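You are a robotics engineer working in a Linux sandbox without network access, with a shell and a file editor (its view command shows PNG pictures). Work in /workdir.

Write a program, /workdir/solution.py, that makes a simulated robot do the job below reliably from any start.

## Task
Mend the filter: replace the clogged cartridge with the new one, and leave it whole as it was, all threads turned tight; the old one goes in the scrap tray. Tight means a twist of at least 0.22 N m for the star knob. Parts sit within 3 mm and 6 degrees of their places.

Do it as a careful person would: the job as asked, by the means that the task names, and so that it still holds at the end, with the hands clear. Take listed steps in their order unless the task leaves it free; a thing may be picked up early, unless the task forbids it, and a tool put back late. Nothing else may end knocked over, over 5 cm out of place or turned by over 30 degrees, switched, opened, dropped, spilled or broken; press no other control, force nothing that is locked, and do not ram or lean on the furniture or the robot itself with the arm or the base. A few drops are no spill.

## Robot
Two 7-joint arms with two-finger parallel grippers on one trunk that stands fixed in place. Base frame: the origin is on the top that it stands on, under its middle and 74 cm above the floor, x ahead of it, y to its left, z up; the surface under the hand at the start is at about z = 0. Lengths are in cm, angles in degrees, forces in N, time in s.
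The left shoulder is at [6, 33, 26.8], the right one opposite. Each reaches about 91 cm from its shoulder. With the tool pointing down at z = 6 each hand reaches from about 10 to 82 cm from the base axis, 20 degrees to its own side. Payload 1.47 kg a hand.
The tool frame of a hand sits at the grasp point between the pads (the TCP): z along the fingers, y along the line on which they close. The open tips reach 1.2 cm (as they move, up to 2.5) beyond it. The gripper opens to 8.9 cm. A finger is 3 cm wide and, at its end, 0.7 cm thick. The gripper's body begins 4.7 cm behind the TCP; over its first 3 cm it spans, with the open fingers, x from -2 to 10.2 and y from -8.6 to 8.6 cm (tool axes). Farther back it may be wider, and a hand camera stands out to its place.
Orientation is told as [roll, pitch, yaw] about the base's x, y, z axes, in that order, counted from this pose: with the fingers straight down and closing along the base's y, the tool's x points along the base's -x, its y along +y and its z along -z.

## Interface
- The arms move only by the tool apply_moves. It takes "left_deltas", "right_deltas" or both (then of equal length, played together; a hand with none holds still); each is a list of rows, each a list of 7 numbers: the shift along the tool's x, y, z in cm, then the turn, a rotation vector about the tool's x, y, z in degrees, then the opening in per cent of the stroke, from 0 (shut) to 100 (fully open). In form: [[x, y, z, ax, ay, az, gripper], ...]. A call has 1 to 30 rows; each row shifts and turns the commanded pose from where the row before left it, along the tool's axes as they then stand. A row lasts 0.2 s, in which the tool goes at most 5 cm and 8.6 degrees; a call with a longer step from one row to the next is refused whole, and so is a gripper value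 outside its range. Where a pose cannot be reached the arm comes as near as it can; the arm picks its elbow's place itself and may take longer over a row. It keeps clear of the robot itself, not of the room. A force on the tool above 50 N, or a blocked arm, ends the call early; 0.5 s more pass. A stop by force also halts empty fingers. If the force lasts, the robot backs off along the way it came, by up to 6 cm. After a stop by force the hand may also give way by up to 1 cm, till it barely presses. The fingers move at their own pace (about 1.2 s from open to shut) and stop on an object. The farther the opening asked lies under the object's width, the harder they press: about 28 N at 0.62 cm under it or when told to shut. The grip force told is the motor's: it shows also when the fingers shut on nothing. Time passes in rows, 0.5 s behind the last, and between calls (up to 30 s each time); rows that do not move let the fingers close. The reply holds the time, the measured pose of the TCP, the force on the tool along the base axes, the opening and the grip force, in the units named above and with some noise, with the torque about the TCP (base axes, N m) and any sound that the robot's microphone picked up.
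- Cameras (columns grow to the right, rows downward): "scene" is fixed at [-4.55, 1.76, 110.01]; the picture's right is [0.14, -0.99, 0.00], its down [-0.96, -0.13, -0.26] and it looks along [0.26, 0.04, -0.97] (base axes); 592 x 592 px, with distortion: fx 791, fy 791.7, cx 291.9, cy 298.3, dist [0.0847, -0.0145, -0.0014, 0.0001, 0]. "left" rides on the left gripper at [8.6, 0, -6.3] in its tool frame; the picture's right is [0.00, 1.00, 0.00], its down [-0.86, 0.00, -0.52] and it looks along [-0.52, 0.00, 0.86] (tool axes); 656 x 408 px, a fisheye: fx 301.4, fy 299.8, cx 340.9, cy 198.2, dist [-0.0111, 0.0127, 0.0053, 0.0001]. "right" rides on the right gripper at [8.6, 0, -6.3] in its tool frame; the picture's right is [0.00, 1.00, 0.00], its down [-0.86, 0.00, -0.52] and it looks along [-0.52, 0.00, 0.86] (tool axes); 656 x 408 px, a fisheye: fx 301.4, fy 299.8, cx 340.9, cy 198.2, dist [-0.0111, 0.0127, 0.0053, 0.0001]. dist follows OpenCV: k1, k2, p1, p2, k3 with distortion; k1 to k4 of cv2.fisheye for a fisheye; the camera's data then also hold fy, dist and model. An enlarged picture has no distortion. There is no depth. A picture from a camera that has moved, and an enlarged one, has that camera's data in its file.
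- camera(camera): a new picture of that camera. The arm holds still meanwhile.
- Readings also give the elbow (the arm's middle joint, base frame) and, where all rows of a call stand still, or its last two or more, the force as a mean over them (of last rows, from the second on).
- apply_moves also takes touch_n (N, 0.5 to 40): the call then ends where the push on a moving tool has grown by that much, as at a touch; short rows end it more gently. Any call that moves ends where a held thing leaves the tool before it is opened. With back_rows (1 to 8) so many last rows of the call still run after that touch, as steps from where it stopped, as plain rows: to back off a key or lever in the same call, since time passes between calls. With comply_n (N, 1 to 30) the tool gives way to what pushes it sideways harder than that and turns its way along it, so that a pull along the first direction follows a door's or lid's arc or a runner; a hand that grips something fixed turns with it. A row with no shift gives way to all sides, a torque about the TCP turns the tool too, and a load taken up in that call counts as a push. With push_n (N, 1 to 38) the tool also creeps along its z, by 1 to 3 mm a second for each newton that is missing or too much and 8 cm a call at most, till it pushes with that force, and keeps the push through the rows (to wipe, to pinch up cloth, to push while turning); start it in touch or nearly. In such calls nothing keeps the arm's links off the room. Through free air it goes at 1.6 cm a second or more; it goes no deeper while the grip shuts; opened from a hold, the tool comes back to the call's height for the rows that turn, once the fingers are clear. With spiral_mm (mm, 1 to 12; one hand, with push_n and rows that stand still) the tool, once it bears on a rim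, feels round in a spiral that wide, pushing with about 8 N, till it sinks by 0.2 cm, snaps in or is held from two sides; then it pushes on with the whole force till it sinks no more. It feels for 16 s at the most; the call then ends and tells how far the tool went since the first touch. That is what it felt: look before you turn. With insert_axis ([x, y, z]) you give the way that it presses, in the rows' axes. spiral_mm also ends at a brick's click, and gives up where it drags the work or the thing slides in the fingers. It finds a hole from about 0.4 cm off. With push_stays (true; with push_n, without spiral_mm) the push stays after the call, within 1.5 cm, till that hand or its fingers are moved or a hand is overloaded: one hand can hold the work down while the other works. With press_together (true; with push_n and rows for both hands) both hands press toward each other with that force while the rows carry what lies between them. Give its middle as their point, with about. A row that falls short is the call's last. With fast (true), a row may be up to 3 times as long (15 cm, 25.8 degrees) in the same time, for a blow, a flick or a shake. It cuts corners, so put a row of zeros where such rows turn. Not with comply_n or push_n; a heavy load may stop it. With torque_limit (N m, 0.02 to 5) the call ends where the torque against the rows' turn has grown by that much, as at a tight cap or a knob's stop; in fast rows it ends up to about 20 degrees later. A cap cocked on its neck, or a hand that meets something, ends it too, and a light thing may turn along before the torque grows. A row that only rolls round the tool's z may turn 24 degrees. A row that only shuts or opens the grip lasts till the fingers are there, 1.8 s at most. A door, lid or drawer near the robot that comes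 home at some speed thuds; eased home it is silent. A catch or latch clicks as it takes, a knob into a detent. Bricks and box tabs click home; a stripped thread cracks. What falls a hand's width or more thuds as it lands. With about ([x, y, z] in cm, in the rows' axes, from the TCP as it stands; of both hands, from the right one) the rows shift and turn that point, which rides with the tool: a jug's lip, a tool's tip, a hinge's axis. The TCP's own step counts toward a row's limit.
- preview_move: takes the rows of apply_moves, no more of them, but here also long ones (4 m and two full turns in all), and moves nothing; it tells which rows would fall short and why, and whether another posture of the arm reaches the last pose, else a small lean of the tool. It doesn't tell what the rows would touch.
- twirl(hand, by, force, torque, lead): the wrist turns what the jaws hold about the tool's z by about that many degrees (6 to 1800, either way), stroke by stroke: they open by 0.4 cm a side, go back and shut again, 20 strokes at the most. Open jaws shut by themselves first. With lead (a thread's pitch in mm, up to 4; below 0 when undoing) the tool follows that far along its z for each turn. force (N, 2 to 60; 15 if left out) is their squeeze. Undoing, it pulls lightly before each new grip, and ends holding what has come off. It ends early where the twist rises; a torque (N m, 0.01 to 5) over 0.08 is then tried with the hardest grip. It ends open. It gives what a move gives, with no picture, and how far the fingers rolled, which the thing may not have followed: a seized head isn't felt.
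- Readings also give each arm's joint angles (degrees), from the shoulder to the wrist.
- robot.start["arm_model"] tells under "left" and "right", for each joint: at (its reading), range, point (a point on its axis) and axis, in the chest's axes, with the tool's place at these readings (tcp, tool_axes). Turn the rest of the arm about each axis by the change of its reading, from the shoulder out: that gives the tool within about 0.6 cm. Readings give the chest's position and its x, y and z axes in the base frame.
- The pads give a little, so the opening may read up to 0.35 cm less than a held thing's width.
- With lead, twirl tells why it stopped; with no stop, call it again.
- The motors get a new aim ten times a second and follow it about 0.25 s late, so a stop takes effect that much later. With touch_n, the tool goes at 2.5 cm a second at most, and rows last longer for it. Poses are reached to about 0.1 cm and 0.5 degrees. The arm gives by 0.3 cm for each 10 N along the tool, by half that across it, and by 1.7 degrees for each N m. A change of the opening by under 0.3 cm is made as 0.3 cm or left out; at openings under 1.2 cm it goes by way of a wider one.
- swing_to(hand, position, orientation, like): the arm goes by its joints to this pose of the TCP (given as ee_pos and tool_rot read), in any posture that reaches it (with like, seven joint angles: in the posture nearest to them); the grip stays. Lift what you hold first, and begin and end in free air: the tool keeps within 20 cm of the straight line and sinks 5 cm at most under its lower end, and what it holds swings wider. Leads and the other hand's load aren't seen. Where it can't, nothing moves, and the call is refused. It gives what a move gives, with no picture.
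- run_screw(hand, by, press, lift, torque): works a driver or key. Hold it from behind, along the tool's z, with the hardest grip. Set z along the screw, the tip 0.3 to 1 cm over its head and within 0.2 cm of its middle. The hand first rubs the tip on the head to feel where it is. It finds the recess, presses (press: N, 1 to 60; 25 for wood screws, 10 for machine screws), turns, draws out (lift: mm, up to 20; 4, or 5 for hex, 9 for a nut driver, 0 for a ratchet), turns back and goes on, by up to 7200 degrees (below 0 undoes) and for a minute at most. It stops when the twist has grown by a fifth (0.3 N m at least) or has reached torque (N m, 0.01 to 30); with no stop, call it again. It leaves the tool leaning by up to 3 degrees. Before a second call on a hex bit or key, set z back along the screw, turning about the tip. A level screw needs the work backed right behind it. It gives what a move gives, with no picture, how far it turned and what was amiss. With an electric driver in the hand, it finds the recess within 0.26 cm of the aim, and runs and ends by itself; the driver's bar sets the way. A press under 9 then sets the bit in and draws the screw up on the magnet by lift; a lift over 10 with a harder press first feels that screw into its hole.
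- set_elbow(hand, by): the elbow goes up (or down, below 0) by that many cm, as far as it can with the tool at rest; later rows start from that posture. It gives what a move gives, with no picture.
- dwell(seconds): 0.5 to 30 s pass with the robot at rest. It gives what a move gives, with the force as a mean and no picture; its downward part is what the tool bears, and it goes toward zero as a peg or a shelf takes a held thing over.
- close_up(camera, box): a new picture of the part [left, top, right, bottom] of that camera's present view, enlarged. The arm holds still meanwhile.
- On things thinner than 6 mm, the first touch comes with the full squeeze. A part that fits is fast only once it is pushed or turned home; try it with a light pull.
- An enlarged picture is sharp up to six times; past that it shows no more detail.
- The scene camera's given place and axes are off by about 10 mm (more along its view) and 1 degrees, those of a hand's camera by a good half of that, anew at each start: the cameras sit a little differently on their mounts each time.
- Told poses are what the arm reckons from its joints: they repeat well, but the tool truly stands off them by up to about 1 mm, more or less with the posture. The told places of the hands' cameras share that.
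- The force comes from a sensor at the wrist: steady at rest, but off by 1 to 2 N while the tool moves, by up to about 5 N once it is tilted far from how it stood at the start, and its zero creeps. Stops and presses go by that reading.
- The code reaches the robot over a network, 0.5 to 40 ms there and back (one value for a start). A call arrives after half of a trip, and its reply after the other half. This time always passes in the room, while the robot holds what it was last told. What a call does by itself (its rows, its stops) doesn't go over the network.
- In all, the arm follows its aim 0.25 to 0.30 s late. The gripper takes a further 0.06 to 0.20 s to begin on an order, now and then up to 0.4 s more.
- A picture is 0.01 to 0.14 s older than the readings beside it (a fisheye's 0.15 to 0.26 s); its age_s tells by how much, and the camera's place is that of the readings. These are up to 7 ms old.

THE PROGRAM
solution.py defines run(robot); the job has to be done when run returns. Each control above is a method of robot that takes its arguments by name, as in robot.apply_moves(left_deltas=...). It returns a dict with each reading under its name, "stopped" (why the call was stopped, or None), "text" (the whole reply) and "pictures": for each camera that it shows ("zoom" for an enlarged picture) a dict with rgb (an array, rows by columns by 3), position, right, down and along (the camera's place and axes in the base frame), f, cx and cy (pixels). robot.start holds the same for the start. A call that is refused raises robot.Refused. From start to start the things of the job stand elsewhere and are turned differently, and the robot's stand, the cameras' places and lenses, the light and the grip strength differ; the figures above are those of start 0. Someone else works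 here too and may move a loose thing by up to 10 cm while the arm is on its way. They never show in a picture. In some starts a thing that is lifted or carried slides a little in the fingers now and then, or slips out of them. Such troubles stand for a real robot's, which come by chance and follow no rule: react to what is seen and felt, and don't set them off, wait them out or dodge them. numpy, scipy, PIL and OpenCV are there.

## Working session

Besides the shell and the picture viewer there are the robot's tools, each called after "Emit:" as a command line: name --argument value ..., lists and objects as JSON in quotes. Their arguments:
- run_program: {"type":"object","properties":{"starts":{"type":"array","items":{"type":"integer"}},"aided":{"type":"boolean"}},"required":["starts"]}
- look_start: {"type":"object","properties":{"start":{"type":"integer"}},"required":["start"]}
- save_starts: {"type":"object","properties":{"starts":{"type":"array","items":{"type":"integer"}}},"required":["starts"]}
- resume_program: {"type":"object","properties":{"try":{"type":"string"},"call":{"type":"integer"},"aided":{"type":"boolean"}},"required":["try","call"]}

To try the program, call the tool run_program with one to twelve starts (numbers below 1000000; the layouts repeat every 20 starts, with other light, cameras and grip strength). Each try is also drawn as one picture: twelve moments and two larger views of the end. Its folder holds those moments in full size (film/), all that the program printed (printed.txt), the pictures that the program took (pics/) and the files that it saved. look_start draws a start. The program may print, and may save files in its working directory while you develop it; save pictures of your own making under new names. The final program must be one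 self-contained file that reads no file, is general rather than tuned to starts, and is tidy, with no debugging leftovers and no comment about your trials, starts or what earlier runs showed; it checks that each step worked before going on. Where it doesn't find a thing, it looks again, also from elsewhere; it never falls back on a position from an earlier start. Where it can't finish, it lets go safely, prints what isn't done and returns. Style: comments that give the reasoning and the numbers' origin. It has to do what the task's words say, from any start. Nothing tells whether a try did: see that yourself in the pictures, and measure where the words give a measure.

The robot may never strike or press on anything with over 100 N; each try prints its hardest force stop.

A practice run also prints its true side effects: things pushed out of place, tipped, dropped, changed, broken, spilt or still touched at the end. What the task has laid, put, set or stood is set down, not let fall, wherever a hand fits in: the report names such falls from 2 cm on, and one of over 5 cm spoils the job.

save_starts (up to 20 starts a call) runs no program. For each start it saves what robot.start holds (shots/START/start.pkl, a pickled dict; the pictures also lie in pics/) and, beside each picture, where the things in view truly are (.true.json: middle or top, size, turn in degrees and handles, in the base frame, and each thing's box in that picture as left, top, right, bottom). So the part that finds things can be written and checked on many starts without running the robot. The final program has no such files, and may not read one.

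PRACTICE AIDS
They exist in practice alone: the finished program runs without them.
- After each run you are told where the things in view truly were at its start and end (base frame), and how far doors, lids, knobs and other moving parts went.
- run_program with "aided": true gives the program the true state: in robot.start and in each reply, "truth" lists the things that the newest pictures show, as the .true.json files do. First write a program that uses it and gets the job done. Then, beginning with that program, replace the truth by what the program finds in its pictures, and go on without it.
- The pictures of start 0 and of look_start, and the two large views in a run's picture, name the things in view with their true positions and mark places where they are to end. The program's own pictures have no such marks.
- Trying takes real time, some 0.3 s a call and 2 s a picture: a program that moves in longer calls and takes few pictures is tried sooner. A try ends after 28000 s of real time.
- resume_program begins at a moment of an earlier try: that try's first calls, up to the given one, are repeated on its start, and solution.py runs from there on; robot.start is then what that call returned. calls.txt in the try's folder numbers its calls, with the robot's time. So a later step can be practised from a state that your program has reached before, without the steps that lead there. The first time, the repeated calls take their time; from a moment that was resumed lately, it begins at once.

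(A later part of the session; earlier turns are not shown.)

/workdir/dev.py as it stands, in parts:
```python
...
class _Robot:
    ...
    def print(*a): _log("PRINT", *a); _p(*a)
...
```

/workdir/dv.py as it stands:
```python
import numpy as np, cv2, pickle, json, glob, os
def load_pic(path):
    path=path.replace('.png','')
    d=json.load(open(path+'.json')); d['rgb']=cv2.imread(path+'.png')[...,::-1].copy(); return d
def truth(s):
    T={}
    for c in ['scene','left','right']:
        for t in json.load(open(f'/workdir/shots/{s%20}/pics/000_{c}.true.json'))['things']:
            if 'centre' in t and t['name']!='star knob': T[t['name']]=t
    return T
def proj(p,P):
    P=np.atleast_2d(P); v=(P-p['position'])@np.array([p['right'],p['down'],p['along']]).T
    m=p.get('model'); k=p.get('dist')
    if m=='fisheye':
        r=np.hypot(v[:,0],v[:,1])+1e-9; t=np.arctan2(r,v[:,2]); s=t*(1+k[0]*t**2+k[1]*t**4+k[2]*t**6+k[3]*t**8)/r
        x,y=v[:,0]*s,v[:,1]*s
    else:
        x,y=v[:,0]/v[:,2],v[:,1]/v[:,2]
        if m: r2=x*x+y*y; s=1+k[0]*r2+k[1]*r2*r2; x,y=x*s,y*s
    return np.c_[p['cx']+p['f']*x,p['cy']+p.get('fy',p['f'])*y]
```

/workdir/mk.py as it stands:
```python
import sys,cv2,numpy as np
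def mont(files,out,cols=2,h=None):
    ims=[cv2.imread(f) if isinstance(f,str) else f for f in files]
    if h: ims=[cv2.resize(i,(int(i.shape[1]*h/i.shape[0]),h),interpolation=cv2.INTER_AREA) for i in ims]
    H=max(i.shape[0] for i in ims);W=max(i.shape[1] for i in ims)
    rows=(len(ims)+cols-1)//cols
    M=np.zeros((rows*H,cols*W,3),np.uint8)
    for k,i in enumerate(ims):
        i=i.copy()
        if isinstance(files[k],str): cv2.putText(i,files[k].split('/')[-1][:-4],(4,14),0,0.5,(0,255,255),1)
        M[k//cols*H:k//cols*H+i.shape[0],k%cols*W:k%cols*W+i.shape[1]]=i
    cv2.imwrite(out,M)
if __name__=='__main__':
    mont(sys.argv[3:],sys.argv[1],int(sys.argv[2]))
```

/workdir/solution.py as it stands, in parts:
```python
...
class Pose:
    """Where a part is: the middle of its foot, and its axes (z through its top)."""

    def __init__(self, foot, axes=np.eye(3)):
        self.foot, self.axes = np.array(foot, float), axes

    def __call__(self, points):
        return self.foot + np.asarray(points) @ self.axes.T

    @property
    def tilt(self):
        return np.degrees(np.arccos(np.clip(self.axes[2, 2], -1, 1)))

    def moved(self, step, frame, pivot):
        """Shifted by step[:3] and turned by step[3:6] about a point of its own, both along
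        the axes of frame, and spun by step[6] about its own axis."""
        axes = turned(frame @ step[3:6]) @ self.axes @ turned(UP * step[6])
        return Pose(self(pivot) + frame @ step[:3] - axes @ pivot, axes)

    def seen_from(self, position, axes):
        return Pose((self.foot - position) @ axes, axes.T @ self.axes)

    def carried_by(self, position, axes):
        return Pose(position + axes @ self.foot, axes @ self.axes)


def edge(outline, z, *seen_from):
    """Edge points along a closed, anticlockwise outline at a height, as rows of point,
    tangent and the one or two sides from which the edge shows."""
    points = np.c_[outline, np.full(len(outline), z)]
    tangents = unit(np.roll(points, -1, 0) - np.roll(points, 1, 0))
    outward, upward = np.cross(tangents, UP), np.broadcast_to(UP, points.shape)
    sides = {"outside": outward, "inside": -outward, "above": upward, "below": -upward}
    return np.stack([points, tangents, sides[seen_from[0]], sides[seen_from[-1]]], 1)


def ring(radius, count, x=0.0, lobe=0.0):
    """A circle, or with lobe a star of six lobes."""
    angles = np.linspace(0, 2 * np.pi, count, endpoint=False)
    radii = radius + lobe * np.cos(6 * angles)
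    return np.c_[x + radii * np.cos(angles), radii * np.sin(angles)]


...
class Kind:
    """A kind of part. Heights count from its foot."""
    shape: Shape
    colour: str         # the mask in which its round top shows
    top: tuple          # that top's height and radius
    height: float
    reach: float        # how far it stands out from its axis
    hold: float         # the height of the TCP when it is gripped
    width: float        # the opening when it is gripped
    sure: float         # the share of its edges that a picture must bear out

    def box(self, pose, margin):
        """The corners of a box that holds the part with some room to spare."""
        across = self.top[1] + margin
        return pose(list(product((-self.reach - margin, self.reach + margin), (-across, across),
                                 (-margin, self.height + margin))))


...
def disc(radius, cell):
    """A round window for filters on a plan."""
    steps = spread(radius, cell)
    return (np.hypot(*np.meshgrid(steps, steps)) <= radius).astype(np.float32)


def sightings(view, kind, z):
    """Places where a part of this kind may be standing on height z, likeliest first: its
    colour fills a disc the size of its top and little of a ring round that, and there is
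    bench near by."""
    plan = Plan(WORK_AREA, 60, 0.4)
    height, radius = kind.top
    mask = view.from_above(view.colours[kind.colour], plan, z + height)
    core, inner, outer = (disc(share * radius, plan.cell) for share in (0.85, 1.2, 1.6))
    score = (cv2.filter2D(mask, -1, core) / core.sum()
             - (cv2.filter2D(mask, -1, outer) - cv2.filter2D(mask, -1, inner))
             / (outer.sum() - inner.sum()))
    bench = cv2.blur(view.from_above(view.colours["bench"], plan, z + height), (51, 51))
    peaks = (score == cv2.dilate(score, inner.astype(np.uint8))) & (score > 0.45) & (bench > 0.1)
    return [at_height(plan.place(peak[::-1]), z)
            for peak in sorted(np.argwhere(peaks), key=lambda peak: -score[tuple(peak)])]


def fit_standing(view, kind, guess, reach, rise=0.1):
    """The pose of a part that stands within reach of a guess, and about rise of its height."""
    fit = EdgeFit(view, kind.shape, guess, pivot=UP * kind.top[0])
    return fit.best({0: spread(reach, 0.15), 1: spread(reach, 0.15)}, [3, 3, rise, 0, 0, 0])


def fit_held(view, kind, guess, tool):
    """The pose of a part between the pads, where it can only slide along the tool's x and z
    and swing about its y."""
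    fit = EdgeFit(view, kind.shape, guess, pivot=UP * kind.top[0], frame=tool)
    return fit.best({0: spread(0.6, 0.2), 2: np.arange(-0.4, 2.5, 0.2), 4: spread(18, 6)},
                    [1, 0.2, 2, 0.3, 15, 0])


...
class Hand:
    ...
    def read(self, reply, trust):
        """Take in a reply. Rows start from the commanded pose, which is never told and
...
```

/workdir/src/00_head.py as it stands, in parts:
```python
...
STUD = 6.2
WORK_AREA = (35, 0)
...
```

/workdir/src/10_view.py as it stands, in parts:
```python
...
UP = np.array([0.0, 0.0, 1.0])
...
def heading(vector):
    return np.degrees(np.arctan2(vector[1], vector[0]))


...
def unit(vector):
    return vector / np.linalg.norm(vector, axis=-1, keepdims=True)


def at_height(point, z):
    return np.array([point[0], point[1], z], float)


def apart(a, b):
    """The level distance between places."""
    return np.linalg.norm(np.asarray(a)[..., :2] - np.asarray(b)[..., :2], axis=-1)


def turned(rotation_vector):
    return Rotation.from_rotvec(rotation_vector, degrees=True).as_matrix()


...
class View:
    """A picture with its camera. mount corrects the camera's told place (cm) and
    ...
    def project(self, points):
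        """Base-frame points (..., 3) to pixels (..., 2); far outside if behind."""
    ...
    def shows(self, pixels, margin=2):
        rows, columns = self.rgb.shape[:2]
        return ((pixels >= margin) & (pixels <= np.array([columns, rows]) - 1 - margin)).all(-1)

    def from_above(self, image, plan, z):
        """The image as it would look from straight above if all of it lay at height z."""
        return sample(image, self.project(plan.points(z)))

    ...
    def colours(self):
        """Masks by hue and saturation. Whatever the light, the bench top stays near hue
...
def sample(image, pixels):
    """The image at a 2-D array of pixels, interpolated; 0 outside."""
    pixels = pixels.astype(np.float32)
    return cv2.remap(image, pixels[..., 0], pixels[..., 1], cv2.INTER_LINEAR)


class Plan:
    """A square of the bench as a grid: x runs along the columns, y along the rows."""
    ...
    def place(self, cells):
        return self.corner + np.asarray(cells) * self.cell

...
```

Emit:
run_program --starts '[0,2,3,6,8,13]' --aided true

```text
start 0: the program ran to its end; ended at 989 s after 378 calls; force stops 0; side effects: rinse bowl on the floor; picture: runs/021_start0/film.png
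truly, at the start (base frame, cm): cartridge middle [34.2, 32.8, 3.2], turned 28.0 degrees; filter cover middle [29.0, 12.0, 7.7], turned -90.0 degrees; star knob middle [29.0, 18.2, 12.0], turned -90.0 degrees; star knob middle [29.0, 5.8, 12.0], turned -90.0 degrees; clogged cartridge middle [29.0, 12.0, 6.2], turned -90.0 degrees; scrap tray top [21.6, -13.9, 0.4], turned -72.0 degrees; leaflet middle [54.5, 0.7, 13.3], turned -73.0 degrees; scrap tray middle [21.6, -13.9, 1.5], turned -72.0 degrees
truly, at the end (base frame, cm): cartridge middle [22.3, 63.4, 2.5], turned 154.0 degrees; filter cover middle [39.8, 114.9, -69.6], turned 88.0 degrees; star knob middle [13.7, 56.6, 1.7], turned -20.0 degrees; star knob middle [28.4, 54.1, 1.5], turned 145.0 degrees; clogged cartridge middle [17.1, 67.2, 2.5], turned 71.0 degrees; scrap tray top [21.6, -13.9, 0.4], turned -72.0 degrees; white strainer block middle [25.5, -80.5, 0.7], turned -90.0 degrees

start 2: the program ran to its end; ended at 1055 s after 394 calls; force stops 0; side effects: rinse cartridge on the floor; rinse clogged was dropped, not set down; picture: runs/021_start2/film.png
truly, at the start (base frame, cm): cartridge middle [23.3, 11.6, 3.2], turned -44.0 degrees; filter cover middle [29.0, -3.0, 7.7], turned -90.0 degrees; star knob middle [29.0, 3.2, 12.0], turned -90.0 degrees; star knob middle [29.0, -9.2, 12.0], turned -90.0 degrees; clogged cartridge middle [29.0, -3.0, 6.2], turned -90.0 degrees; scrap tray top [33.7, -29.1, 0.4], turned -92.0 degrees; leaflet middle [59.2, -13.3, 13.3], turned -98.0 degrees; scrap tray middle [33.7, -29.1, 1.5], turned -92.0 degrees
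truly, at the end (base frame, cm): cartridge middle [31.4, 68.1, -70.8], turned 173.0 degrees; filter cover middle [35.1, -64.8, 3.6], turned 158.0 degrees; star knob middle [17.3, -64.9, 1.2], turned 70.0 degrees; star knob middle [22.9, -51.8, 1.5], turned -61.0 degrees; clogged cartridge middle [2.3, -43.0, 2.5], turned -38.0 degrees; scrap tray top [33.7, -29.1, 0.4], turned -92.0 degrees

start 3: the program ran to its end; ended at 1003 s after 396 calls; force stops 0; side effects: rinse bowl on the floor; picture: runs/021_start3/film.png
truly, at the start (base frame, cm): cartridge middle [36.2, 16.7, 3.2], turned 149.0 degrees; filter cover middle [24.0, 7.0, 7.7], turned -90.0 degrees; star knob middle [24.0, 13.2, 12.0], turned -90.0 degrees; star knob middle [24.0, 0.8, 12.0], turned -90.0 degrees; clogged cartridge middle [24.0, 7.0, 6.2], turned -90.0 degrees; scrap tray top [19.9, -18.3, 0.4], turned -101.0 degrees; leaflet middle [56.8, 10.9, 13.3], turned -84.0 degrees; scrap tray middle [19.9, -18.3, 1.5], turned -101.0 degrees
truly, at the end (base frame, cm): cartridge middle [30.1, 60.1, 2.5], turned -179.0 degrees; filter cover middle [44.4, 89.4, -69.6], turned 87.0 degrees; star knob middle [46.5, 53.8, 1.5], turned -128.0 degrees; star knob middle [22.7, 63.3, 1.7], turned -72.0 degrees; clogged cartridge middle [15.7, 63.0, 3.2], turned 71.0 degrees; scrap tray top [19.9, -18.3, 0.4], turned -101.0 degrees; white strainer block middle [20.5, -85.5, 0.7], turned -90.0 degrees

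start 6: the program ran to its end; ended at 999 s after 388 calls; force stops 0; side effects: rinse cartridge on the floor; rinse clogged was dropped, not set down; picture: runs/021_start6/film.png
truly, at the start (base frame, cm): cartridge middle [23.3, 28.2, 3.2], turned -108.0 degrees; filter cover middle [29.0, 12.0, 7.7], turned -90.0 degrees; star knob middle [29.0, 18.2, 12.0], turned -90.0 degrees; star knob middle [29.0, 5.8, 12.0], turned -90.0 degrees; clogged cartridge middle [29.0, 12.0, 6.2], turned -90.0 degrees; scrap tray top [17.4, -15.0, 0.4], turned -74.0 degrees; leaflet middle [56.2, 1.3, 13.3], turned -98.0 degrees
truly, at the end (base frame, cm): cartridge middle [86.9, 148.5, -71.5], turned -29.0 degrees; filter cover middle [30.2, 63.0, 3.6], turned 32.0 degrees; star knob middle [24.8, 58.3, 1.5], turned 74.0 degrees; star knob middle [19.1, 51.5, 1.5], turned -176.0 degrees; clogged cartridge middle [7.0, 53.5, 3.2], turned 62.0 degrees; scrap tray top [17.4, -15.0, 0.4], turned -74.0 degrees; white strainer block middle [25.5, -80.5, 0.7], turned -90.0 degrees

start 8: the program ran to its end; ended at 1023 s after 394 calls; force stops 2, the hardest at 55 N; side effects: rinse bowl on the floor; rinse knob0 on the floor; rinse knob1 on the floor; picture: runs/021_start8/film.png
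truly, at the start (base frame, cm): cartridge middle [29.8, 33.4, 3.2], turned -90.0 degrees; filter cover middle [24.0, 7.0, 7.7], turned -90.0 degrees; star knob middle [24.0, 13.2, 12.0], turned -90.0 degrees; star knob middle [24.0, 0.8, 12.0], turned -90.0 degrees; clogged cartridge middle [24.0, 7.0, 6.2], turned -90.0 degrees; scrap tray top [24.7, -20.9, 0.4], turned -121.0 degrees; leaflet middle [59.4, -3.3, 13.3], turned -91.0 degrees; scrap tray middle [24.7, -20.9, 1.5], turned -121.0 degrees
truly, at the end (base frame, cm): cartridge middle [39.9, 43.0, 2.5], turned 18.0 degrees; star knob middle [41.3, 88.6, -72.5], turned 76.0 degrees; clogged cartridge middle [19.2, 61.6, 2.5], turned 98.0 degrees; scrap tray top [24.7, -20.9, 0.4], turned -121.0 degrees; white strainer block middle [20.5, -85.5, 0.7], turned -90.0 degrees

start 13: the program ran to its end; ended at 1035 s after 395 calls; force stops 2, the hardest at 50 N; side effects: rinse cartridge on the floor; rinse knob1 on the floor; picture: runs/021_start13/film.png
truly, at the start (base frame, cm): cartridge middle [33.2, 26.9, 3.2], turned 146.0 degrees; filter cover middle [29.0, 12.0, 7.7], turned -90.0 degrees; star knob middle [29.0, 18.2, 12.0], turned -90.0 degrees; star knob middle [29.0, 5.8, 12.0], turned -90.0 degrees; clogged cartridge middle [29.0, 12.0, 6.2], turned -90.0 degrees; scrap tray top [19.7, -14.3, 0.4], turned -96.0 degrees; leaflet middle [53.5, 4.2, 13.3], turned -94.0 degrees
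truly, at the end (base frame, cm): cartridge middle [9.9, 118.1, -71.5], turned -158.0 degrees; filter cover middle [12.7, 67.7, 3.6], turned 59.0 degrees; star knob middle [16.3, 54.6, 1.7], turned -179.0 degrees; clogged cartridge middle [17.3, 59.8, 3.2], turned 83.0 degrees; scrap tray top [19.7, -14.3, 0.4], turned -96.0 degrees; white strainer block middle [25.5, -80.5, 0.7], turned -90.0 degrees
```

```bash
cd /workdir && for s in 0 2 3 6 8 13; do echo == $s; grep -E "FELL|STOP|slipped" runs/021_start$s/log.txt | sed "s/'size[^]]*\], //; s/, 'box.*//; s/{'name': '[a-z ]*', //" | cut -c1-230 | awk '{k=$5$6$7$8$9$10; if(k!=p)print; p=k}'; done
```

```text
== 0
 408.2 #133 p28  FELL a star knob 'centre': [14.7, 58.8, 1.5], 'yaw': -137.0, 'tilt': 65, 'foot_top_z': [-1.2, 4.2]}
 684.8 #192 p37  FELL a star knob 'centre': [31.2, 54.8, 1.5], 'yaw': -152.0, 'tilt': 65, 'foot_top_z': [-1.2, 4.3]}
 777.6 #248 p47  FELL the cover 'centre': [39.8, 114.9, -69.6], 'yaw': 88.0, 'tilt': 135, 'foot_top_z': [-76.9, -62.3]}
 853.6 #296 p55  FELL the clogged cartridge 'centre': [17.1, 67.2, 2.5], 'yaw': 71.0, 'tilt': 90, 'foot_top_z': [-1.0, 6.0]}
 946.4 #352 p65  FELL the new cartridge 'centre': [22.3, 63.4, 2.5], 'yaw': 154.0, 'tilt': 90, 'foot_top_z': [-0.9, 5.9]}
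== 2
 430.7 #134 p28  FELL a star knob 'centre': [17.1, -64.9, 1.2], 'yaw': 76.0, 'tilt': 70, 'foot_top_z': [-1.5, 3.9]}
 726.8 #196 p37  FELL a star knob 'centre': [22.9, -51.8, 1.5], 'yaw': -61.0, 'tilt': 180, 'foot_top_z': [0.0, 3.0]}
 821.9 #256 p47  FELL the cover 'centre': [35.1, -64.8, 3.6], 'yaw': 158.0, 'tilt': 88, 'foot_top_z': [-1.6, 8.8]}
 914.9 #313 p57  FELL the clogged cartridge 'centre': [2.4, -43.0, 2.5], 'yaw': -38.0, 'tilt': 90, 'foot_top_z': [-0.5, 5.4]}
 925.7 #321 p59  FELL the clogged cartridge 'centre': [2.3, -43.0, 2.5], 'yaw': -38.0, 'tilt': 90, 'foot_top_z': [-0.5, 5.4]}
 999.3 #364 p65  FELL the new cartridge 'centre': [31.4, 68.1, -70.8], 'yaw': 173.0, 'tilt': 180, 'foot_top_z': [-74.0, -67.6]}
1036.2 #386 p70  STOP apply_moves stopped in row 25 (left hand): the arm was blocked; the commanded pose is now the measured one
== 3
 415.4 #141 p28  FELL a star knob 'centre': [22.7, 63.3, 1.7], 'yaw': -72.0, 'tilt': 90, 'foot_top_z': [-0.4, 3.8]}
 687.0 #201 p37  FELL a star knob 'centre': [46.5, 53.8, 1.5], 'yaw': -128.0, 'tilt': 180, 'foot_top_z': [0.0, 3.0]}
 785.1 #262 p47  FELL the cover 'centre': [44.4, 89.4, -69.6], 'yaw': 87.0, 'tilt': 135, 'foot_top_z': [-76.9, -62.3]}
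 864.5 #312 p55  FELL the clogged cartridge 'centre': [15.7, 63.0, 3.2], 'yaw': 71.0, 'tilt': 0, 'foot_top_z': [0.0, 6.4]}
 960.9 #369 p65  FELL the new cartridge 'centre': [30.1, 60.1, 2.5], 'yaw': -179.0, 'tilt': 90, 'foot_top_z': [-1.0, 6.0]}
== 6
 407.2 #129 p28  FELL a star knob 'centre': [19.1, 51.5, 1.5], 'yaw': -176.0, 'tilt': 180, 'foot_top_z': [0.0, 3.0]}
 677.8 #188 p37  FELL a star knob 'centre': [26.2, 58.9, 1.5], 'yaw': 78.0, 'tilt': 180, 'foot_top_z': [0.0, 3.0]}
 776.7 #250 p47  FELL the cover 'centre': [29.0, 62.3, 3.6], 'yaw': 32.0, 'tilt': 88, 'foot_top_z': [-1.6, 8.8]}
 878.0 #313 p57  FELL the clogged cartridge 'centre': [7.0, 53.5, 3.2], 'yaw': 62.0, 'tilt': 0, 'foot_top_z': [0.0, 6.4]}
 973.8 #371 p67  FELL the new cartridge 'centre': [86.9, 148.5, -71.5], 'yaw': -29.0, 'tilt': 90, 'foot_top_z': [-74.4, -68.6]}
== 8
 418.2 #141 p28  FELL a star knob 'centre': [-21.0, 201.3, -72.4], 'yaw': -61.0, 'tilt': 90, 'foot_top_z': [-74.8, -70.0]}
 664.4 #186 p35  FELL a star knob 'centre': [41.3, 88.6, -72.5], 'yaw': 76.0, 'tilt': 180, 'foot_top_z': [-74.0, -71.0]}
 777.9 #247 p45  FELL the cover 'centre': [31.9, 67.0, -70.4], 'yaw': -175.0, 'tilt': 88, 'foot_top_z': [-75.6, -65.2]}
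 812.2 #268 p50  STOP apply_moves stopped in row 14 (left hand): the force on the tool passed its limit at 55 N (the readings are from after the stop); the commanded pose is now the measured one
 825.7 #274 p51  STOP apply_moves stopped in row 13 (left hand): the force on the tool passed its limit at 50 N (the readings are from after the stop); the commanded pose is now the measured one
 884.9 #308 p55  FELL the clogged cartridge 'centre': [19.2, 61.6, 2.5], 'yaw': 98.0, 'tilt': 90, 'foot_top_z': [-0.9, 5.9]}
 979.9 #367 p65  FELL the new cartridge 'centre': [39.9, 43.0, 2.5], 'yaw': 18.0, 'tilt': 90, 'foot_top_z': [-0.9, 6.0]}
== 13
 418.6 #132 p28  FELL a star knob 'centre': [16.3, 54.6, 1.7], 'yaw': -179.0, 'tilt': 90, 'foot_top_z': [-0.7, 4.1]}
 699.3 #192 p37  FELL a star knob 'centre': [30.4, 72.3, -72.5], 'yaw': 120.0, 'tilt': 180, 'foot_top_z': [-74.0, -71.0]}
 734.5 #214 p42  STOP apply_moves stopped in row 13 (left hand): the force on the tool passed its limit at 50 N (the readings are from after the stop); the commanded pose is now the measured one
 803.9 #255 p47  FELL the cover 'centre': [13.2, 67.7, 3.6], 'yaw': 69.0, 'tilt': 88, 'foot_top_z': [-1.6, 8.8]}
 912.0 #319 p57  FELL the clogged cartridge 'centre': [17.3, 59.8, 3.2], 'yaw': 83.0, 'tilt': 0, 'foot_top_z': [0.0, 6.4]}
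1008.8 #377 p67  FELL the new cartridge 'centre': [9.9, 118.1, -71.5], 'yaw': -158.0, 'tilt': 90, 'foot_top_z': [-75.0, -68.0]}
```

```bash
cd /workdir && python - <<'E'
import pickle,numpy as np,cv2
from mk import mont
L=[]
for s in (0,2,3,6,8,13):
    D=pickle.load(open(f'runs/021_start{s}/data.pkl','rb'))
    for i,d in enumerate(D):
        if d['near'][2]>-5 and d['kind']=='near' and D[i-1]['kind']!='near':
            im=(255*(d['pic']['rgb'][...,::-1]/255.)**0.7).astype(np.uint8).copy(); im=cv2.resize(im,(330,330)); cv2.putText(im,f'{s}:{i}',(4,16),0,0.6,(0,255,255),1); L.append(im)
mont(L,'v/a.png',6); print(len(L))
E
```

```text
20
```

View /workdir/v/a.png

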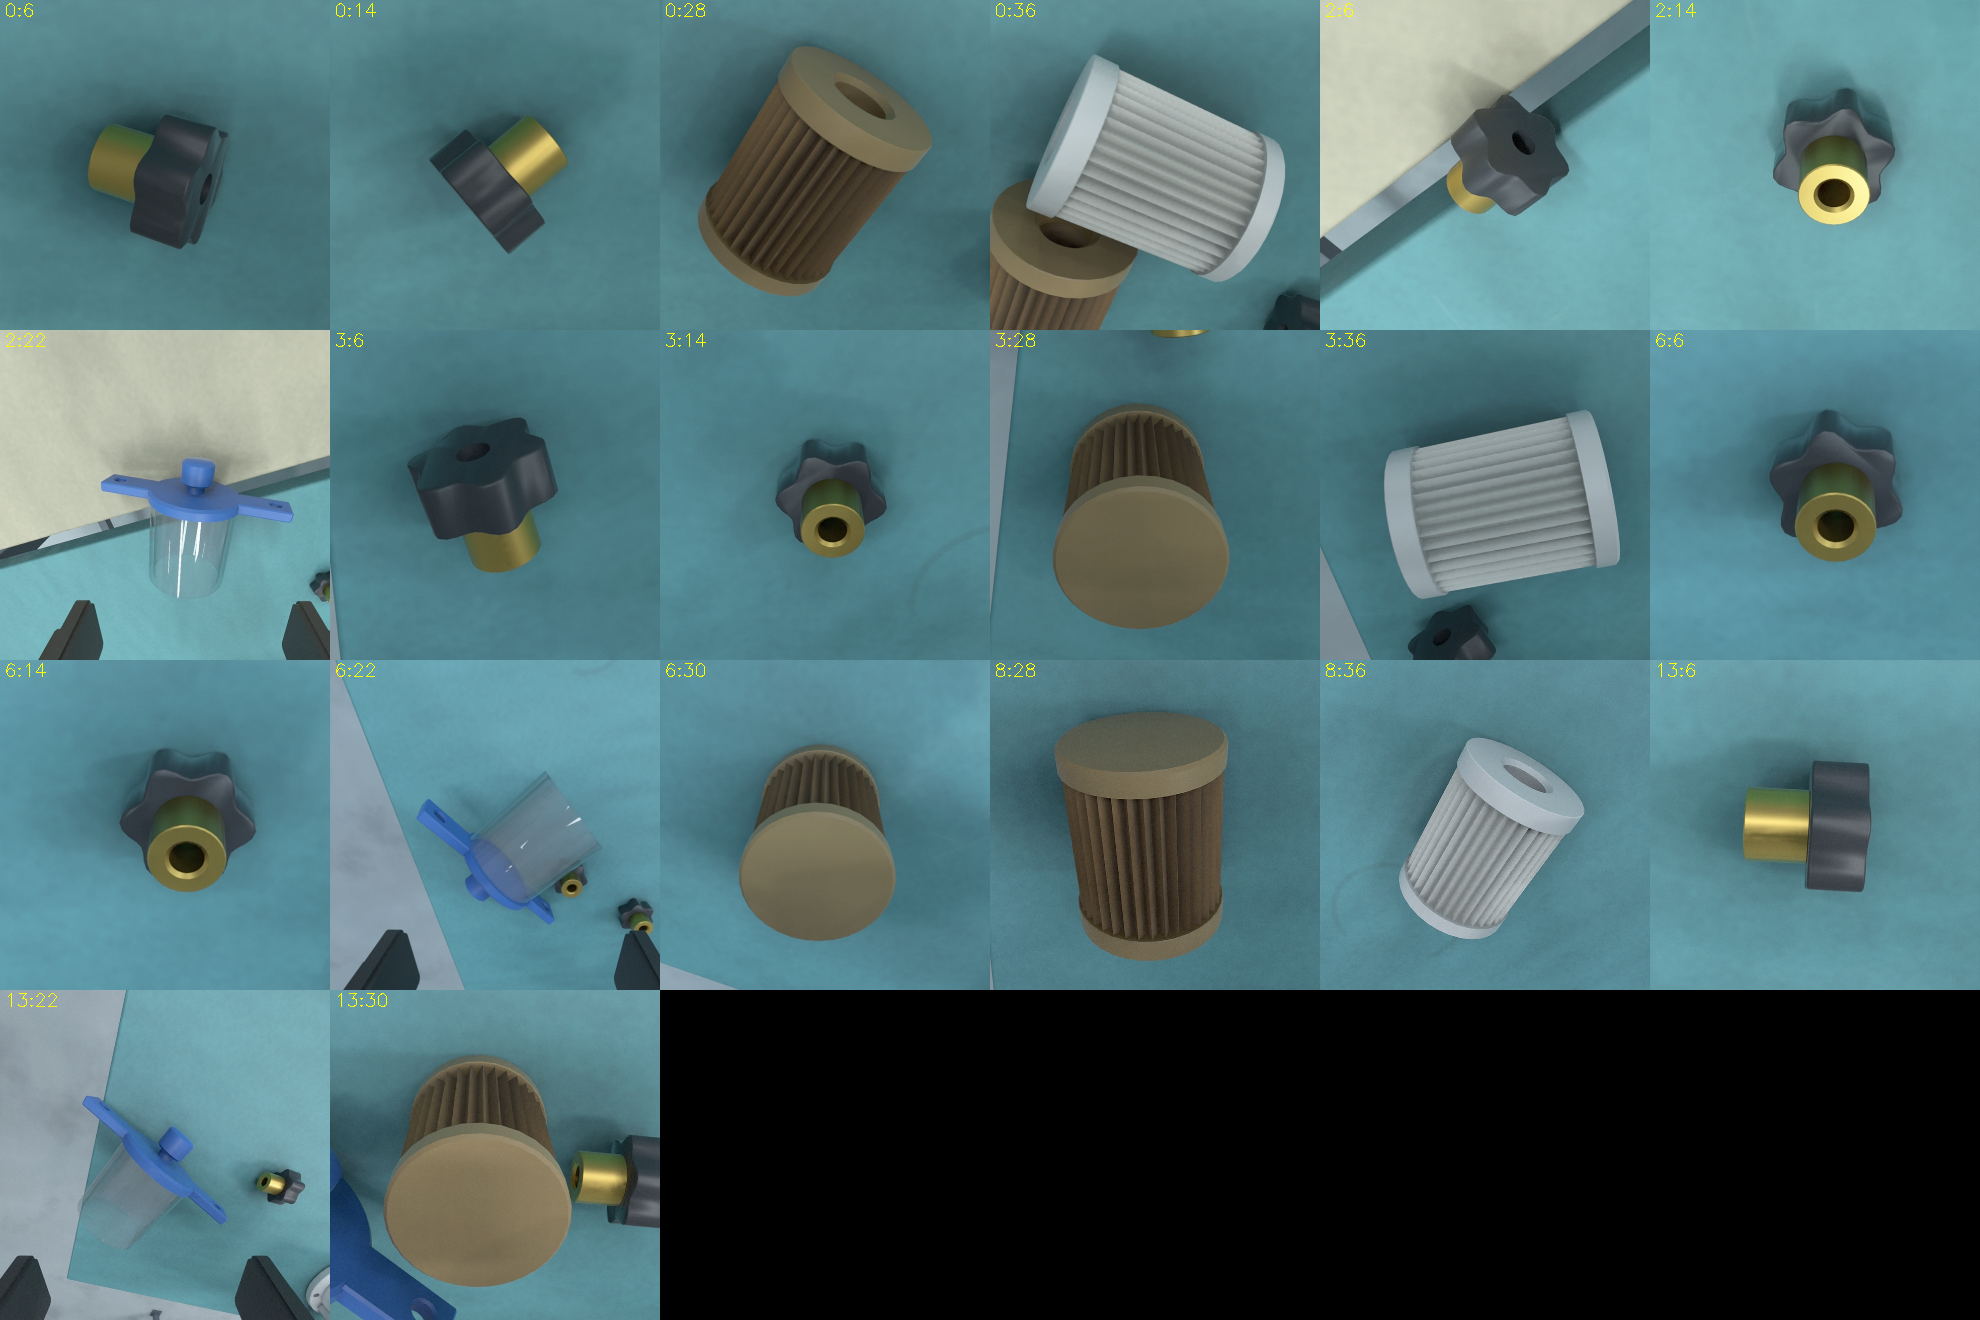

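```bash
cd /workdir && mkdir -p old && cp -r src old/src1 && cat > src/20_shape.py <<'E'
# --------------------------------------------------------------------------
# Measuring a part: its edges are laid on those in a picture
# --------------------------------------------------------------------------

class Pose:
    """Where a part is: the middle of its foot, and its axes (z through its top)."""

    def __init__(self, foot, axes=np.eye(3)):
        self.foot, self.axes = np.array(foot, float), axes

    def __call__(self, points):
        return self.foot + np.asarray(points) @ self.axes.T

    @property
    def tilt(self):
        return np.degrees(np.arccos(np.clip(self.axes[2, 2], -1, 1)))

    @property
    def spin(self):
        return heading(self.axes[:, 0])

    def shifted(self, shift):
        return Pose(self.foot + shift, self.axes)

    def turned_about(self, pivot, rotation):
        """Turned about a point of its own."""
        axes = rotation @ self.axes
        return Pose(self(pivot) - axes @ pivot, axes)

    def spun(self, angle):
        return Pose(self.foot, self.axes @ turned(UP * angle))

    def seen_from(self, position, axes):
        return Pose((self.foot - position) @ axes, axes.T @ self.axes)

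    def carried_by(self, position, axes):
        return Pose(position + axes @ self.foot, axes @ self.axes)


def ring(radius, count, x=0.0, lobe=0.0):
    """A circle, or with lobe a star of six lobes."""
    angles = np.linspace(0, 2 * np.pi, count, endpoint=False)
    radii = radius + lobe * np.cos(6 * angles)
    return np.c_[x + radii * np.cos(angles), radii * np.sin(angles), np.zeros(count)]


def oblong(half_length, half_width):
    along, across = np.linspace(-half_length, half_length, 50), np.linspace(-half_width, half_width, 10)
    half = np.r_[np.c_[along, np.full(50, -half_width)], np.c_[np.full(8, half_length), across[1:-1]]]
    return np.c_[np.r_[half, -half], np.zeros(2 * len(half))]


def edge(outline, z, *faces):
    """Edge points along a closed, anticlockwise outline at a height, as rows of point,
    tangent and the normals of the one or two faces that meet there."""
    points = outline + UP * z
    tangents = unit(np.roll(points, -1, 0) - np.roll(points, 1, 0))
    upward = np.broadcast_to(UP, points.shape)
    normals = {"outside": np.cross(tangents, UP), "above": upward, "below": -upward}
    return np.stack([points, tangents, normals[faces[0]], normals[faces[-1]]], 1)


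def wall(outline, low, high, count):
    """The like for the upright lines between the facets of a wall."""
    facets = np.cross(unit(np.roll(outline, -1, 0) - outline), UP)
    upward = np.broadcast_to(UP, outline.shape)
    return np.concatenate([np.stack([outline + UP * z, upward, facets, np.roll(facets, 1, 0)], 1)
                           for z in np.linspace(low, high, count)])


class Shape:
    """A part's creases, which show if either of their faces does; its contours, which show
    only against the background; the discs (height, radius) of it that hide what is behind
    them; and the turn about its axis after which it looks the same (0 for a round part)."""

    def __init__(self, creases, contours, discs, period=0):
        self.edges, self.discs, self.period = np.concatenate(creases + contours), discs, period
        self.is_crease = np.arange(len(self.edges)) < sum(map(len, creases))

    def span(self, pose):
        """The heights of its lowest and highest point."""
        heights = pose(self.edges[:, 0])[:, 2]
        return heights.min(), heights.max()

    def outline(self, view, pose):
        """The edge points that show at a pose, with their pixels and normals in the picture."""
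        points, tangents, face, other_face = np.moveaxis(self.edges, 1, 0)
        sight = (view.position - pose.foot) @ pose.axes - points
        one, other = (sight * face).sum(1) > 0, (sight * other_face).sum(1) > 0
        seen = np.where(self.is_crease, one | other, one ^ other)
        for z, radius in self.discs:
            share = (z - points[:, 2]) / (sight[:, 2] + 1e-9)
            through = np.hypot(*(points + share[:, None] * sight)[:, :2].T) < radius
            seen &= ~(through & (share > 1e-3) & (share < 1))
        points, tangents = points[seen], tangents[seen]
        pixels = view.project(pose(points))
        along = view.project(pose(points + 0.01 * tangents)) - pixels + 1e-9
        inside = view.shows(pixels)
        return points[inside], pixels[inside], unit(along[inside, ::-1] * [1, -1])


class EdgeFit:
    """Finds the pose at which a shape's edges lie on those of a picture. The part turns
    about its point pivot, and is about as far off as the place near."""

    def __init__(self, view, shape, pivot, near):
        self.view, self.shape, self.pivot = view, shape, pivot
        ends = view.project(near + np.outer([0, 0.1], view.axes[0]))
        self.scale = 10 * np.linalg.norm(ends[1] - ends[0])  # pixels to the cm at the part
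        self.coarse, self.fine = self.slopes(0.07), self.slopes(0.02)

    def slopes(self, blur):
        """How the three colours change per cm across and down the blurred picture. The
        logarithm makes an edge on the black knob count like one on the white cap."""
        smooth = cv2.GaussianBlur(np.log(self.view.rgb.astype(np.float32) + 25), (0, 0),
                                  max(0.8, blur * self.scale))
        return [cv2.Sobel(smooth, cv2.CV_32F, *order, scale=self.scale / 8) for order in ((1, 0), (0, 1))]

    @staticmethod
    def strength(slopes, pixels, normals):
        across, down = (sample(slope, pixels) for slope in slopes)
        return np.linalg.norm(across * normals[..., :1] + down * normals[..., 1:], axis=-1)

    def slide(self, pose, shifts):
        """The best of these shifts of a pose, with its rough merit."""
        points, _, normals = self.shape.outline(self.view, pose)
        if len(points) < 20:
            return -np.inf, pose
        pixels = self.view.project(pose(points[::2]) + shifts[:, None])
        merits = (np.tanh(self.strength(self.coarse, pixels, normals[::2]) / 1.5) - 0.5).sum(1)
        return merits.max(), pose.shifted(shifts[merits.argmax()])

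    def refine(self, guess, leeway, frame):
        """Draw each edge point to the nearest strong edge, in an ever narrower band. The part
        may shift and turn by about leeway along the axes of frame (0 holds it), and spin.
        Gives the pose and, for each edge point, how well the picture bears it out."""
        leeway = np.r_[leeway, self.shape.period]
        step, free = np.zeros(7), np.flatnonzero(leeway)

        def pose_at(values):
            step[free] = values
            return (guess.spun(step[6]).turned_about(self.pivot, turned(frame @ step[3:6]))
                    .shifted(frame @ step[:3]))

        def gaps(values):
            return ((self.view.project(pose_at(values)(points)) - found) * normals).sum(1) / self.scale

        values = step[free]
        for band in (0.25, 0.15, 0.1, 0.06, 0.06):
            points, pixels, normals = self.shape.outline(self.view, pose_at(values))
            if len(points) < 20:
                return guess, np.zeros(1000)
            offsets = np.linspace(-band, band, 41)
            lines = pixels[:, None] + self.scale * offsets[:, None] * normals[:, None]
            strength = self.strength(self.fine, lines, normals[:, None])
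            peaks = np.arange(len(points)), (strength * np.exp(-(offsets / band) ** 2)).argmax(1)
            found, weight = lines[peaks], np.tanh(strength[peaks] / 2.5)
            # Edges are good to about 0.2 mm; those farther off belong to something else.
            values = least_squares(lambda v: np.r_[gaps(v) * weight / 0.02, v / leeway[free]],
                                   values, loss="soft_l1", x_scale=leeway[free], max_nfev=8).x
        return pose_at(values), weight * np.exp(-(gaps(values) / 0.04) ** 2)

    def best(self, guesses, shifts, leeway, frame=np.eye(3)):
        """The pose that explains most of the picture, and the share of its edges borne out."""
        tries = sorted((self.slide(guess, shifts) for guess in guesses), key=lambda one: -one[0])
        fits = [self.refine(pose, leeway, frame) for pose in [guesses[0], *(one[1] for one in tries[:10])]]
        pose, support = max(fits, key=lambda fit: (fit[1] - 0.4).sum())
        return pose, float(support.mean())


def spread(reach, step):
    """Steps to both sides, the smallest first."""
    count = int(np.ceil(reach / step))
    return np.array(sorted(np.arange(-count, count + 1) * step, key=abs))


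def grid(first, second, axes=np.eye(3)[:2]):
    return np.array(list(product(first, second))) @ axes


E
cat > src/30_parts.py <<'E'
# --------------------------------------------------------------------------
# The parts, and how they are found in a picture
# --------------------------------------------------------------------------

@dataclass(frozen=True)
class Kind:
    """A kind of part. Heights count from its foot."""
    shape: Shape
    colours: tuple      # the masks in which it shows
    top: tuple          # the height and radius of its round top
    height: float
    reach: float        # how far it stands out from its axis
    hold: float         # the height of the TCP when it is gripped
    width: float        # the opening when it is gripped
    rests: tuple        # the tilts at which it can come to rest
    sure: float         # the share of its edges that a picture must bear out

    @property
    def pivot(self):
        return UP * self.top[0]

    @property
    def middle(self):
        return UP * self.height / 2

    def box(self, pose, margin):
        """The corners of a box that holds the part with some room to spare."""
        across = self.top[1] + margin
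        return pose(list(product((-self.reach - margin, self.reach + margin), (-across, across),
                                 (-margin, self.height + margin))))

    def spins(self, pose, step):
        return [pose.spun(angle) for angle in spread(self.shape.period / 2, step)]


def cover_shape():
    """Blue on blue shows poorly, so of the lid only the contours and the holes count."""
    lid, bar, head, bowl = ring(3.7, 60), oblong(7.4, 1.2), ring(1.25, 20), ring(3.35, 30)
    beside, beyond = np.abs(lid[:, 1]) > 1.5, np.abs(bar[:, 0]) > 3.8
    return Shape([edge(ring(0.55, 16, x), 8.1, "above") for x in (-STUD, STUD)],
                 [edge(lid, 7.95, "outside", "above")[beside], edge(lid, 7.3, "outside", "below")[beside],
                  edge(bar, 8.0, "outside", "above")[beyond], edge(bar, 7.45, "outside", "below")[beyond],
                  edge(head, 10.45, "outside", "above"), wall(head, 9.2, 10.3, 4),
                  edge(bowl, 0, "outside", "below"), wall(bowl, 0.5, 6.5, 8)],
                 discs=[(8.0, 3.6), (10.4, 1.2)], period=180)


def knob_shape():
    star, hub = ring(1.586, 60, lobe=0.193), ring(0.925, 36)
    return Shape([edge(star, 3.0, "outside", "above"), edge(star, 1.68, "outside", "below"),
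                  edge(ring(0.42, 36), 3.0, "above"), edge(hub, 0, "outside", "below"),
                  edge(ring(0.42, 36), 0, "below")],
                 [wall(hub, 0.1, 1.6, 10), wall(star, 1.9, 2.8, 5)],
                 discs=[(0.0, 0.9), (0.8, 0.9), (1.68, 1.5), (2.3, 1.38), (3.0, 1.38)], period=60)


def cartridge_shape():
    cap = ring(2.5, 60)
    return Shape([edge(cap, 6.3, "outside", "above"), edge(cap, 5.68, "outside"),
                  edge(cap, 0.7, "outside"), edge(cap, 0, "outside", "below"),
                  edge(ring(1.05, 36), 0, "below")],
                 [wall(cap, 0.15, 0.55, 2), wall(cap, 5.85, 6.2, 2), wall(ring(2.35, 30), 1, 5.4, 10)],
                 discs=[(0.5, 2.4), (5.9, 2.4)])


KNOB = Kind(knob_shape(), ("dark", "tan"), top=(3.0, 1.5), height=3.0, reach=1.8, hold=2.8, width=3.4,
            rests=(0, 65, 90, 180), sure=0.66)
COVER = Kind(cover_shape(), ("blue",), top=(8.1, 3.7), height=10.5, reach=7.4, hold=10.8, width=2.5,
             rests=(0, 88, 135), sure=0.36)
NEW = Kind(cartridge_shape(), ("pale",), top=(6.4, 2.5), height=6.4, reach=2.5, hold=5.5, width=4.9,
           rests=(0, 90, 180), sure=0.6)
OLD = replace(NEW, colours=("tan",))


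def disc(radius, cell):
    """A round window for filters on a plan."""
    steps = np.sort(spread(radius, cell))
    return (np.hypot(*np.meshgrid(steps, steps)) <= radius).astype(np.float32)


def sightings(view, kind, z):
    """Places where a part of this kind may be standing on height z, likeliest first: its
    colour fills a disc the size of its top and little of a ring round that, and there is
    bench near by."""
    plan = Plan(WORK_AREA, 60, 0.4)
    height, radius = kind.top
    mask = view.from_above(view.colours[kind.colours[0]], plan, z + height)
    core, inner, outer = (disc(share * radius, plan.cell) for share in (0.85, 1.2, 1.6))
    score = (cv2.filter2D(mask, -1, core) / core.sum()
             - (cv2.filter2D(mask, -1, outer) - cv2.filter2D(mask, -1, inner))
             / (outer.sum() - inner.sum()))
    bench = cv2.blur(view.from_above(view.colours["bench"], plan, z + height), (51, 51))
    peaks = (score == cv2.dilate(score, inner.astype(np.uint8))) & (score > 0.45) & (bench > 0.1)
    return [at_height(plan.place(peak[::-1]), z)
            for peak in sorted(np.argwhere(peaks), key=lambda peak: -score[tuple(peak)])]


def fit_standing(view, kind, guess, reach, rise=0.1):
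    """The pose of a part that stands within reach of a guess, and about rise of its height."""
    fit = EdgeFit(view, kind.shape, kind.pivot, guess(kind.pivot))
    return fit.best(kind.spins(guess, 6), grid(spread(reach, 0.15), spread(reach, 0.15)), [3, 3, rise, 0, 0, 0])


def fit_held(view, kind, guess, tool):
    """The pose of a part between the pads, where it can only slide along the tool's x and z
    and swing about its y."""
    fit = EdgeFit(view, kind.shape, kind.pivot, guess(kind.pivot))
    guesses = [pose.turned_about(kind.pivot, turned(tool[:, 1] * angle))
               for angle in spread(18, 6) for pose in (kind.spins(guess, 15) if kind is KNOB else [guess])]
    shifts = grid(spread(0.6, 0.15), np.arange(-0.4, 2.5, 0.15), tool.T[[0, 2]])
    return fit.best(guesses, shifts, [1, 0.2, 2, 0.3, 15, 0], tool)


def fit_fallen(view, kind, point, floors, reach):
    """The pose of a part that shows at a point, and rests in any way on one of these heights."""
    sight, guesses = point - view.position, []
    for floor, tilt in product(floors, kind.rests):
        for bearing in range(0, 360, 12) if tilt % 180 else [0]:
            lying = Pose([0, 0, 0], turned(UP * bearing) @ turned([tilt, 0, 0]))
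            for pose in kind.spins(lying, 6 if tilt % 180 == 0 else 30):
                centre = pose(kind.centre)
                z = floor + centre[2] - kind.shape.span(pose)[0]
                guesses.append(pose.shifted(point + sight * (z - point[2]) / sight[2] - centre))
    fit = EdgeFit(view, kind.shape, kind.centre, point)
    return fit.best(guesses, grid(spread(reach, 0.2), spread(reach, 0.2)), [3, 3, 0.5, 10, 10, 20])


E
python - <<'E'
s=open('/workdir/src/30_parts.py').read()
s=s.replace('''    @property
    def middle(self):
        return UP * self.height / 2
''','''    @property
    def centre(self):
        return UP * {3.0: 2.0, 10.5: 8.0, 6.4: 3.2}[self.height]
''')
open('/workdir/src/30_parts.py','w').write(s)
E
cat > dl.py <<'E'
import glob,time
for f in sorted(glob.glob('/workdir/src/[0-3]*.py')): exec(open(f).read())
from dv import *
from mk import mont
def overlay(view,shape,pose,gamma=0.6,im=None,col=(0,0,255),r=20):
    if im is None: im=(255*(view.rgb/255.)**gamma).astype(np.uint8)[...,::-1].copy()
    _,px,n=shape.outline(view,pose)
    for p in px: cv2.circle(im,(int(round(p[0]*16)),int(round(p[1]*16))),r,col,-1,cv2.LINE_AA,4)
    return im
KINDS={'a star knob':KNOB,'the cover':COVER,'the clogged cartridge':OLD,'the new cartridge':NEW}
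NAMES={'a star knob':'star knob','the cover':'filter cover','the clogged cartridge':'clogged cartridge','the new cartridge':'cartridge'}
def drops():
    for s in (0,2,3,6,8,13):
        D=pickle.load(open(f'/workdir/runs/021_start{s}/data.pkl','rb'))
        for i,d in enumerate(D):
            c=[x for x in d['truth'] or [] if x['name']==NAMES[d['item']] and 'centre' in x and apart(x['centre'],d['near'])<3]
            if d['near'][2]>-5 and c:
                d['true']=min(c,key=lambda x:apart(x['centre'],d['near'])); d['tag']=f'{s}:{i}'
                yield d,View(d['pic'],d['mount']),KINDS[d['item']]
E
cat > t4.py <<'E'
from dl import *
import sys
L=[]; rng=np.random.default_rng(0)
for d,v,k in drops():
    if d['kind']!=sys.argv[1] or (len(sys.argv)>2 and sys.argv[2] not in d['item']): continue
    t=time.time(); c=np.array(d['true']['centre'])
    reach=3.5 if k is COVER else 1.2
    p,sc=fit_fallen(v,k,c+np.r_[rng.uniform(-.6,.6,2),0],[0],reach)
    mid=p(UP*k.height/2)
    print(d['tag'],d['item'][4:14],'score %.2f'%sc,'tilt %.0f/%d'%(p.tilt,d['true']['tilt']),'err',(mid-c).round(2),'low %.2f'%k.shape.span(p)[0],'t %.1f'%(time.time()-t))
    im=cv2.resize(overlay(v,k.shape,p,r=36),(330,330),interpolation=cv2.INTER_AREA); cv2.putText(im,d['tag']+' %.2f'%sc,(4,16),0,0.6,(0,255,255),1); L.append(im)
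mont(L[:36],'v/a.png',6)
E
python t4.py near
```

```text
0:6 ar knob score 0.76 tilt 65/65 err [0.07 0.01 0.06] low 0.08 t 1.1
0:7 ar knob score 0.74 tilt 62/65 err [-0.19  0.29  0.52] low 0.51 t 1.0
0:14 ar knob score 0.88 tilt 65/65 err [0.12 0.04 0.05] low 0.01 t 1.0
0:15 ar knob score 0.86 tilt 65/65 err [0.11 0.05 0.05] low 0.01 t 1.0
0:28 clogged ca score 0.74 tilt 91/90 err [0.13 0.07 0.03] low -0.01 t 0.6
0:29 clogged ca score 0.83 tilt 89/90 err [0.07 0.08 0.  ] low -0.03 t 0.6
0:36 new cartri score 0.72 tilt 91/90 err [0.11 0.01 0.05] low 0.02 t 0.6
0:37 new cartri score 0.74 tilt 91/90 err [0.1  0.03 0.04] low 0.01 t 0.5
2:6 ar knob score 0.85 tilt 70/70 err [-0.21  0.2   0.03] low -0.22 t 1.0
2:7 ar knob score 0.61 tilt 63/70 err [-0.06  0.09  0.39] low 0.08 t 1.0
2:14 ar knob score 0.80 tilt 178/180 err [-0.19  0.15  0.07] low 0.02 t 1.0
2:15 ar knob score 0.81 tilt 178/180 err [-0.09  0.14  0.18] low 0.12 t 1.0
2:22 cover score 0.46 tilt 88/88 err [ 2.92 -1.59  3.45] low 0.01 t 7.3
2:23 cover score 0.48 tilt 89/88 err [-0.94 -1.63 -0.1 ] low -0.15 t 7.1
3:6 ar knob score 0.81 tilt 90/90 err [-0.08  0.08  0.1 ] low 0.07 t 0.9
3:7 ar knob score 0.66 tilt 84/90 err [-0.13  0.32  0.43] low 0.50 t 0.9
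3:14 ar knob score 0.81 tilt 177/180 err [-0.05  0.1   0.07] low -0.01 t 0.9
3:15 ar knob score 0.81 tilt 178/180 err [-0.02  0.    0.01] low -0.05 t 1.0
3:28 clogged ca score 0.89 tilt 0/0 err [-0.08  0.05  0.06] low 0.04 t 0.5
3:29 clogged ca score 0.87 tilt 0/0 err [-0.04  0.05  0.01] low -0.01 t 0.5
3:36 new cartri score 0.71 tilt 90/90 err [0.02 0.06 0.17] low 0.15 t 0.5
3:37 new cartri score 0.72 tilt 91/90 err [-0.03  0.03  0.04] low 0.01 t 0.5
6:6 ar knob score 0.81 tilt 178/180 err [ 0.03 -0.    0.08] low 0.01 t 1.0
6:7 ar knob score 0.80 tilt 179/180 err [0.04 0.02 0.06] low 0.02 t 1.0
6:14 ar knob score 0.83 tilt 178/180 err [-0.03  0.04  0.09] low 0.03 t 1.0
6:15 ar knob score 0.81 tilt 179/180 err [ 0.    0.03 -0.02] low -0.06 t 1.0
6:22 cover score 0.53 tilt 89/88 err [ 0.03  0.03 -0.06] low -0.13 t 7.4
6:23 cover score 0.37 tilt 87/88 err [-3.96  3.88  1.05] low 0.14 t 7.2
6:30 clogged ca score 0.90 tilt 0/0 err [-0.    0.07  0.05] low 0.04 t 0.6
6:31 clogged ca score 0.89 tilt 0/0 err [-0.    0.12  0.02] low 0.01 t 0.6
8:28 clogged ca score 0.70 tilt 89/90 err [ 0.13 -0.07  0.01] low -0.02 t 0.5
8:29 clogged ca score 0.72 tilt 90/90 err [ 0.14 -0.09  0.02] low -0.00 t 0.5
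8:36 new cartri score 0.73 tilt 90/90 err [0.05 0.03 0.04] low 0.01 t 0.5
8:37 new cartri score 0.67 tilt 90/90 err [-0.    0.08  0.07] low 0.04 t 0.5
13:6 ar knob score 0.74 tilt 90/90 err [0.02 0.2  0.06] low 0.11 t 1.0
13:7 ar knob score 0.71 tilt 90/90 err [ 0.06  0.05 -0.11] low -0.06 t 0.9
13:22 cover score 0.42 tilt 88/88 err [ 0.18 -0.01  0.47] low -0.07 t 7.0
13:23 cover score 0.55 tilt 89/88 err [ 0.02  0.01 -0.11] low -0.17 t 6.6
13:30 clogged ca score 0.89 tilt 0/0 err [0.02 0.13 0.04] low 0.03 t 0.5
13:31 clogged ca score 0.91 tilt 0/0 err [-0.    0.18  0.11] low 0.10 t 0.5
```

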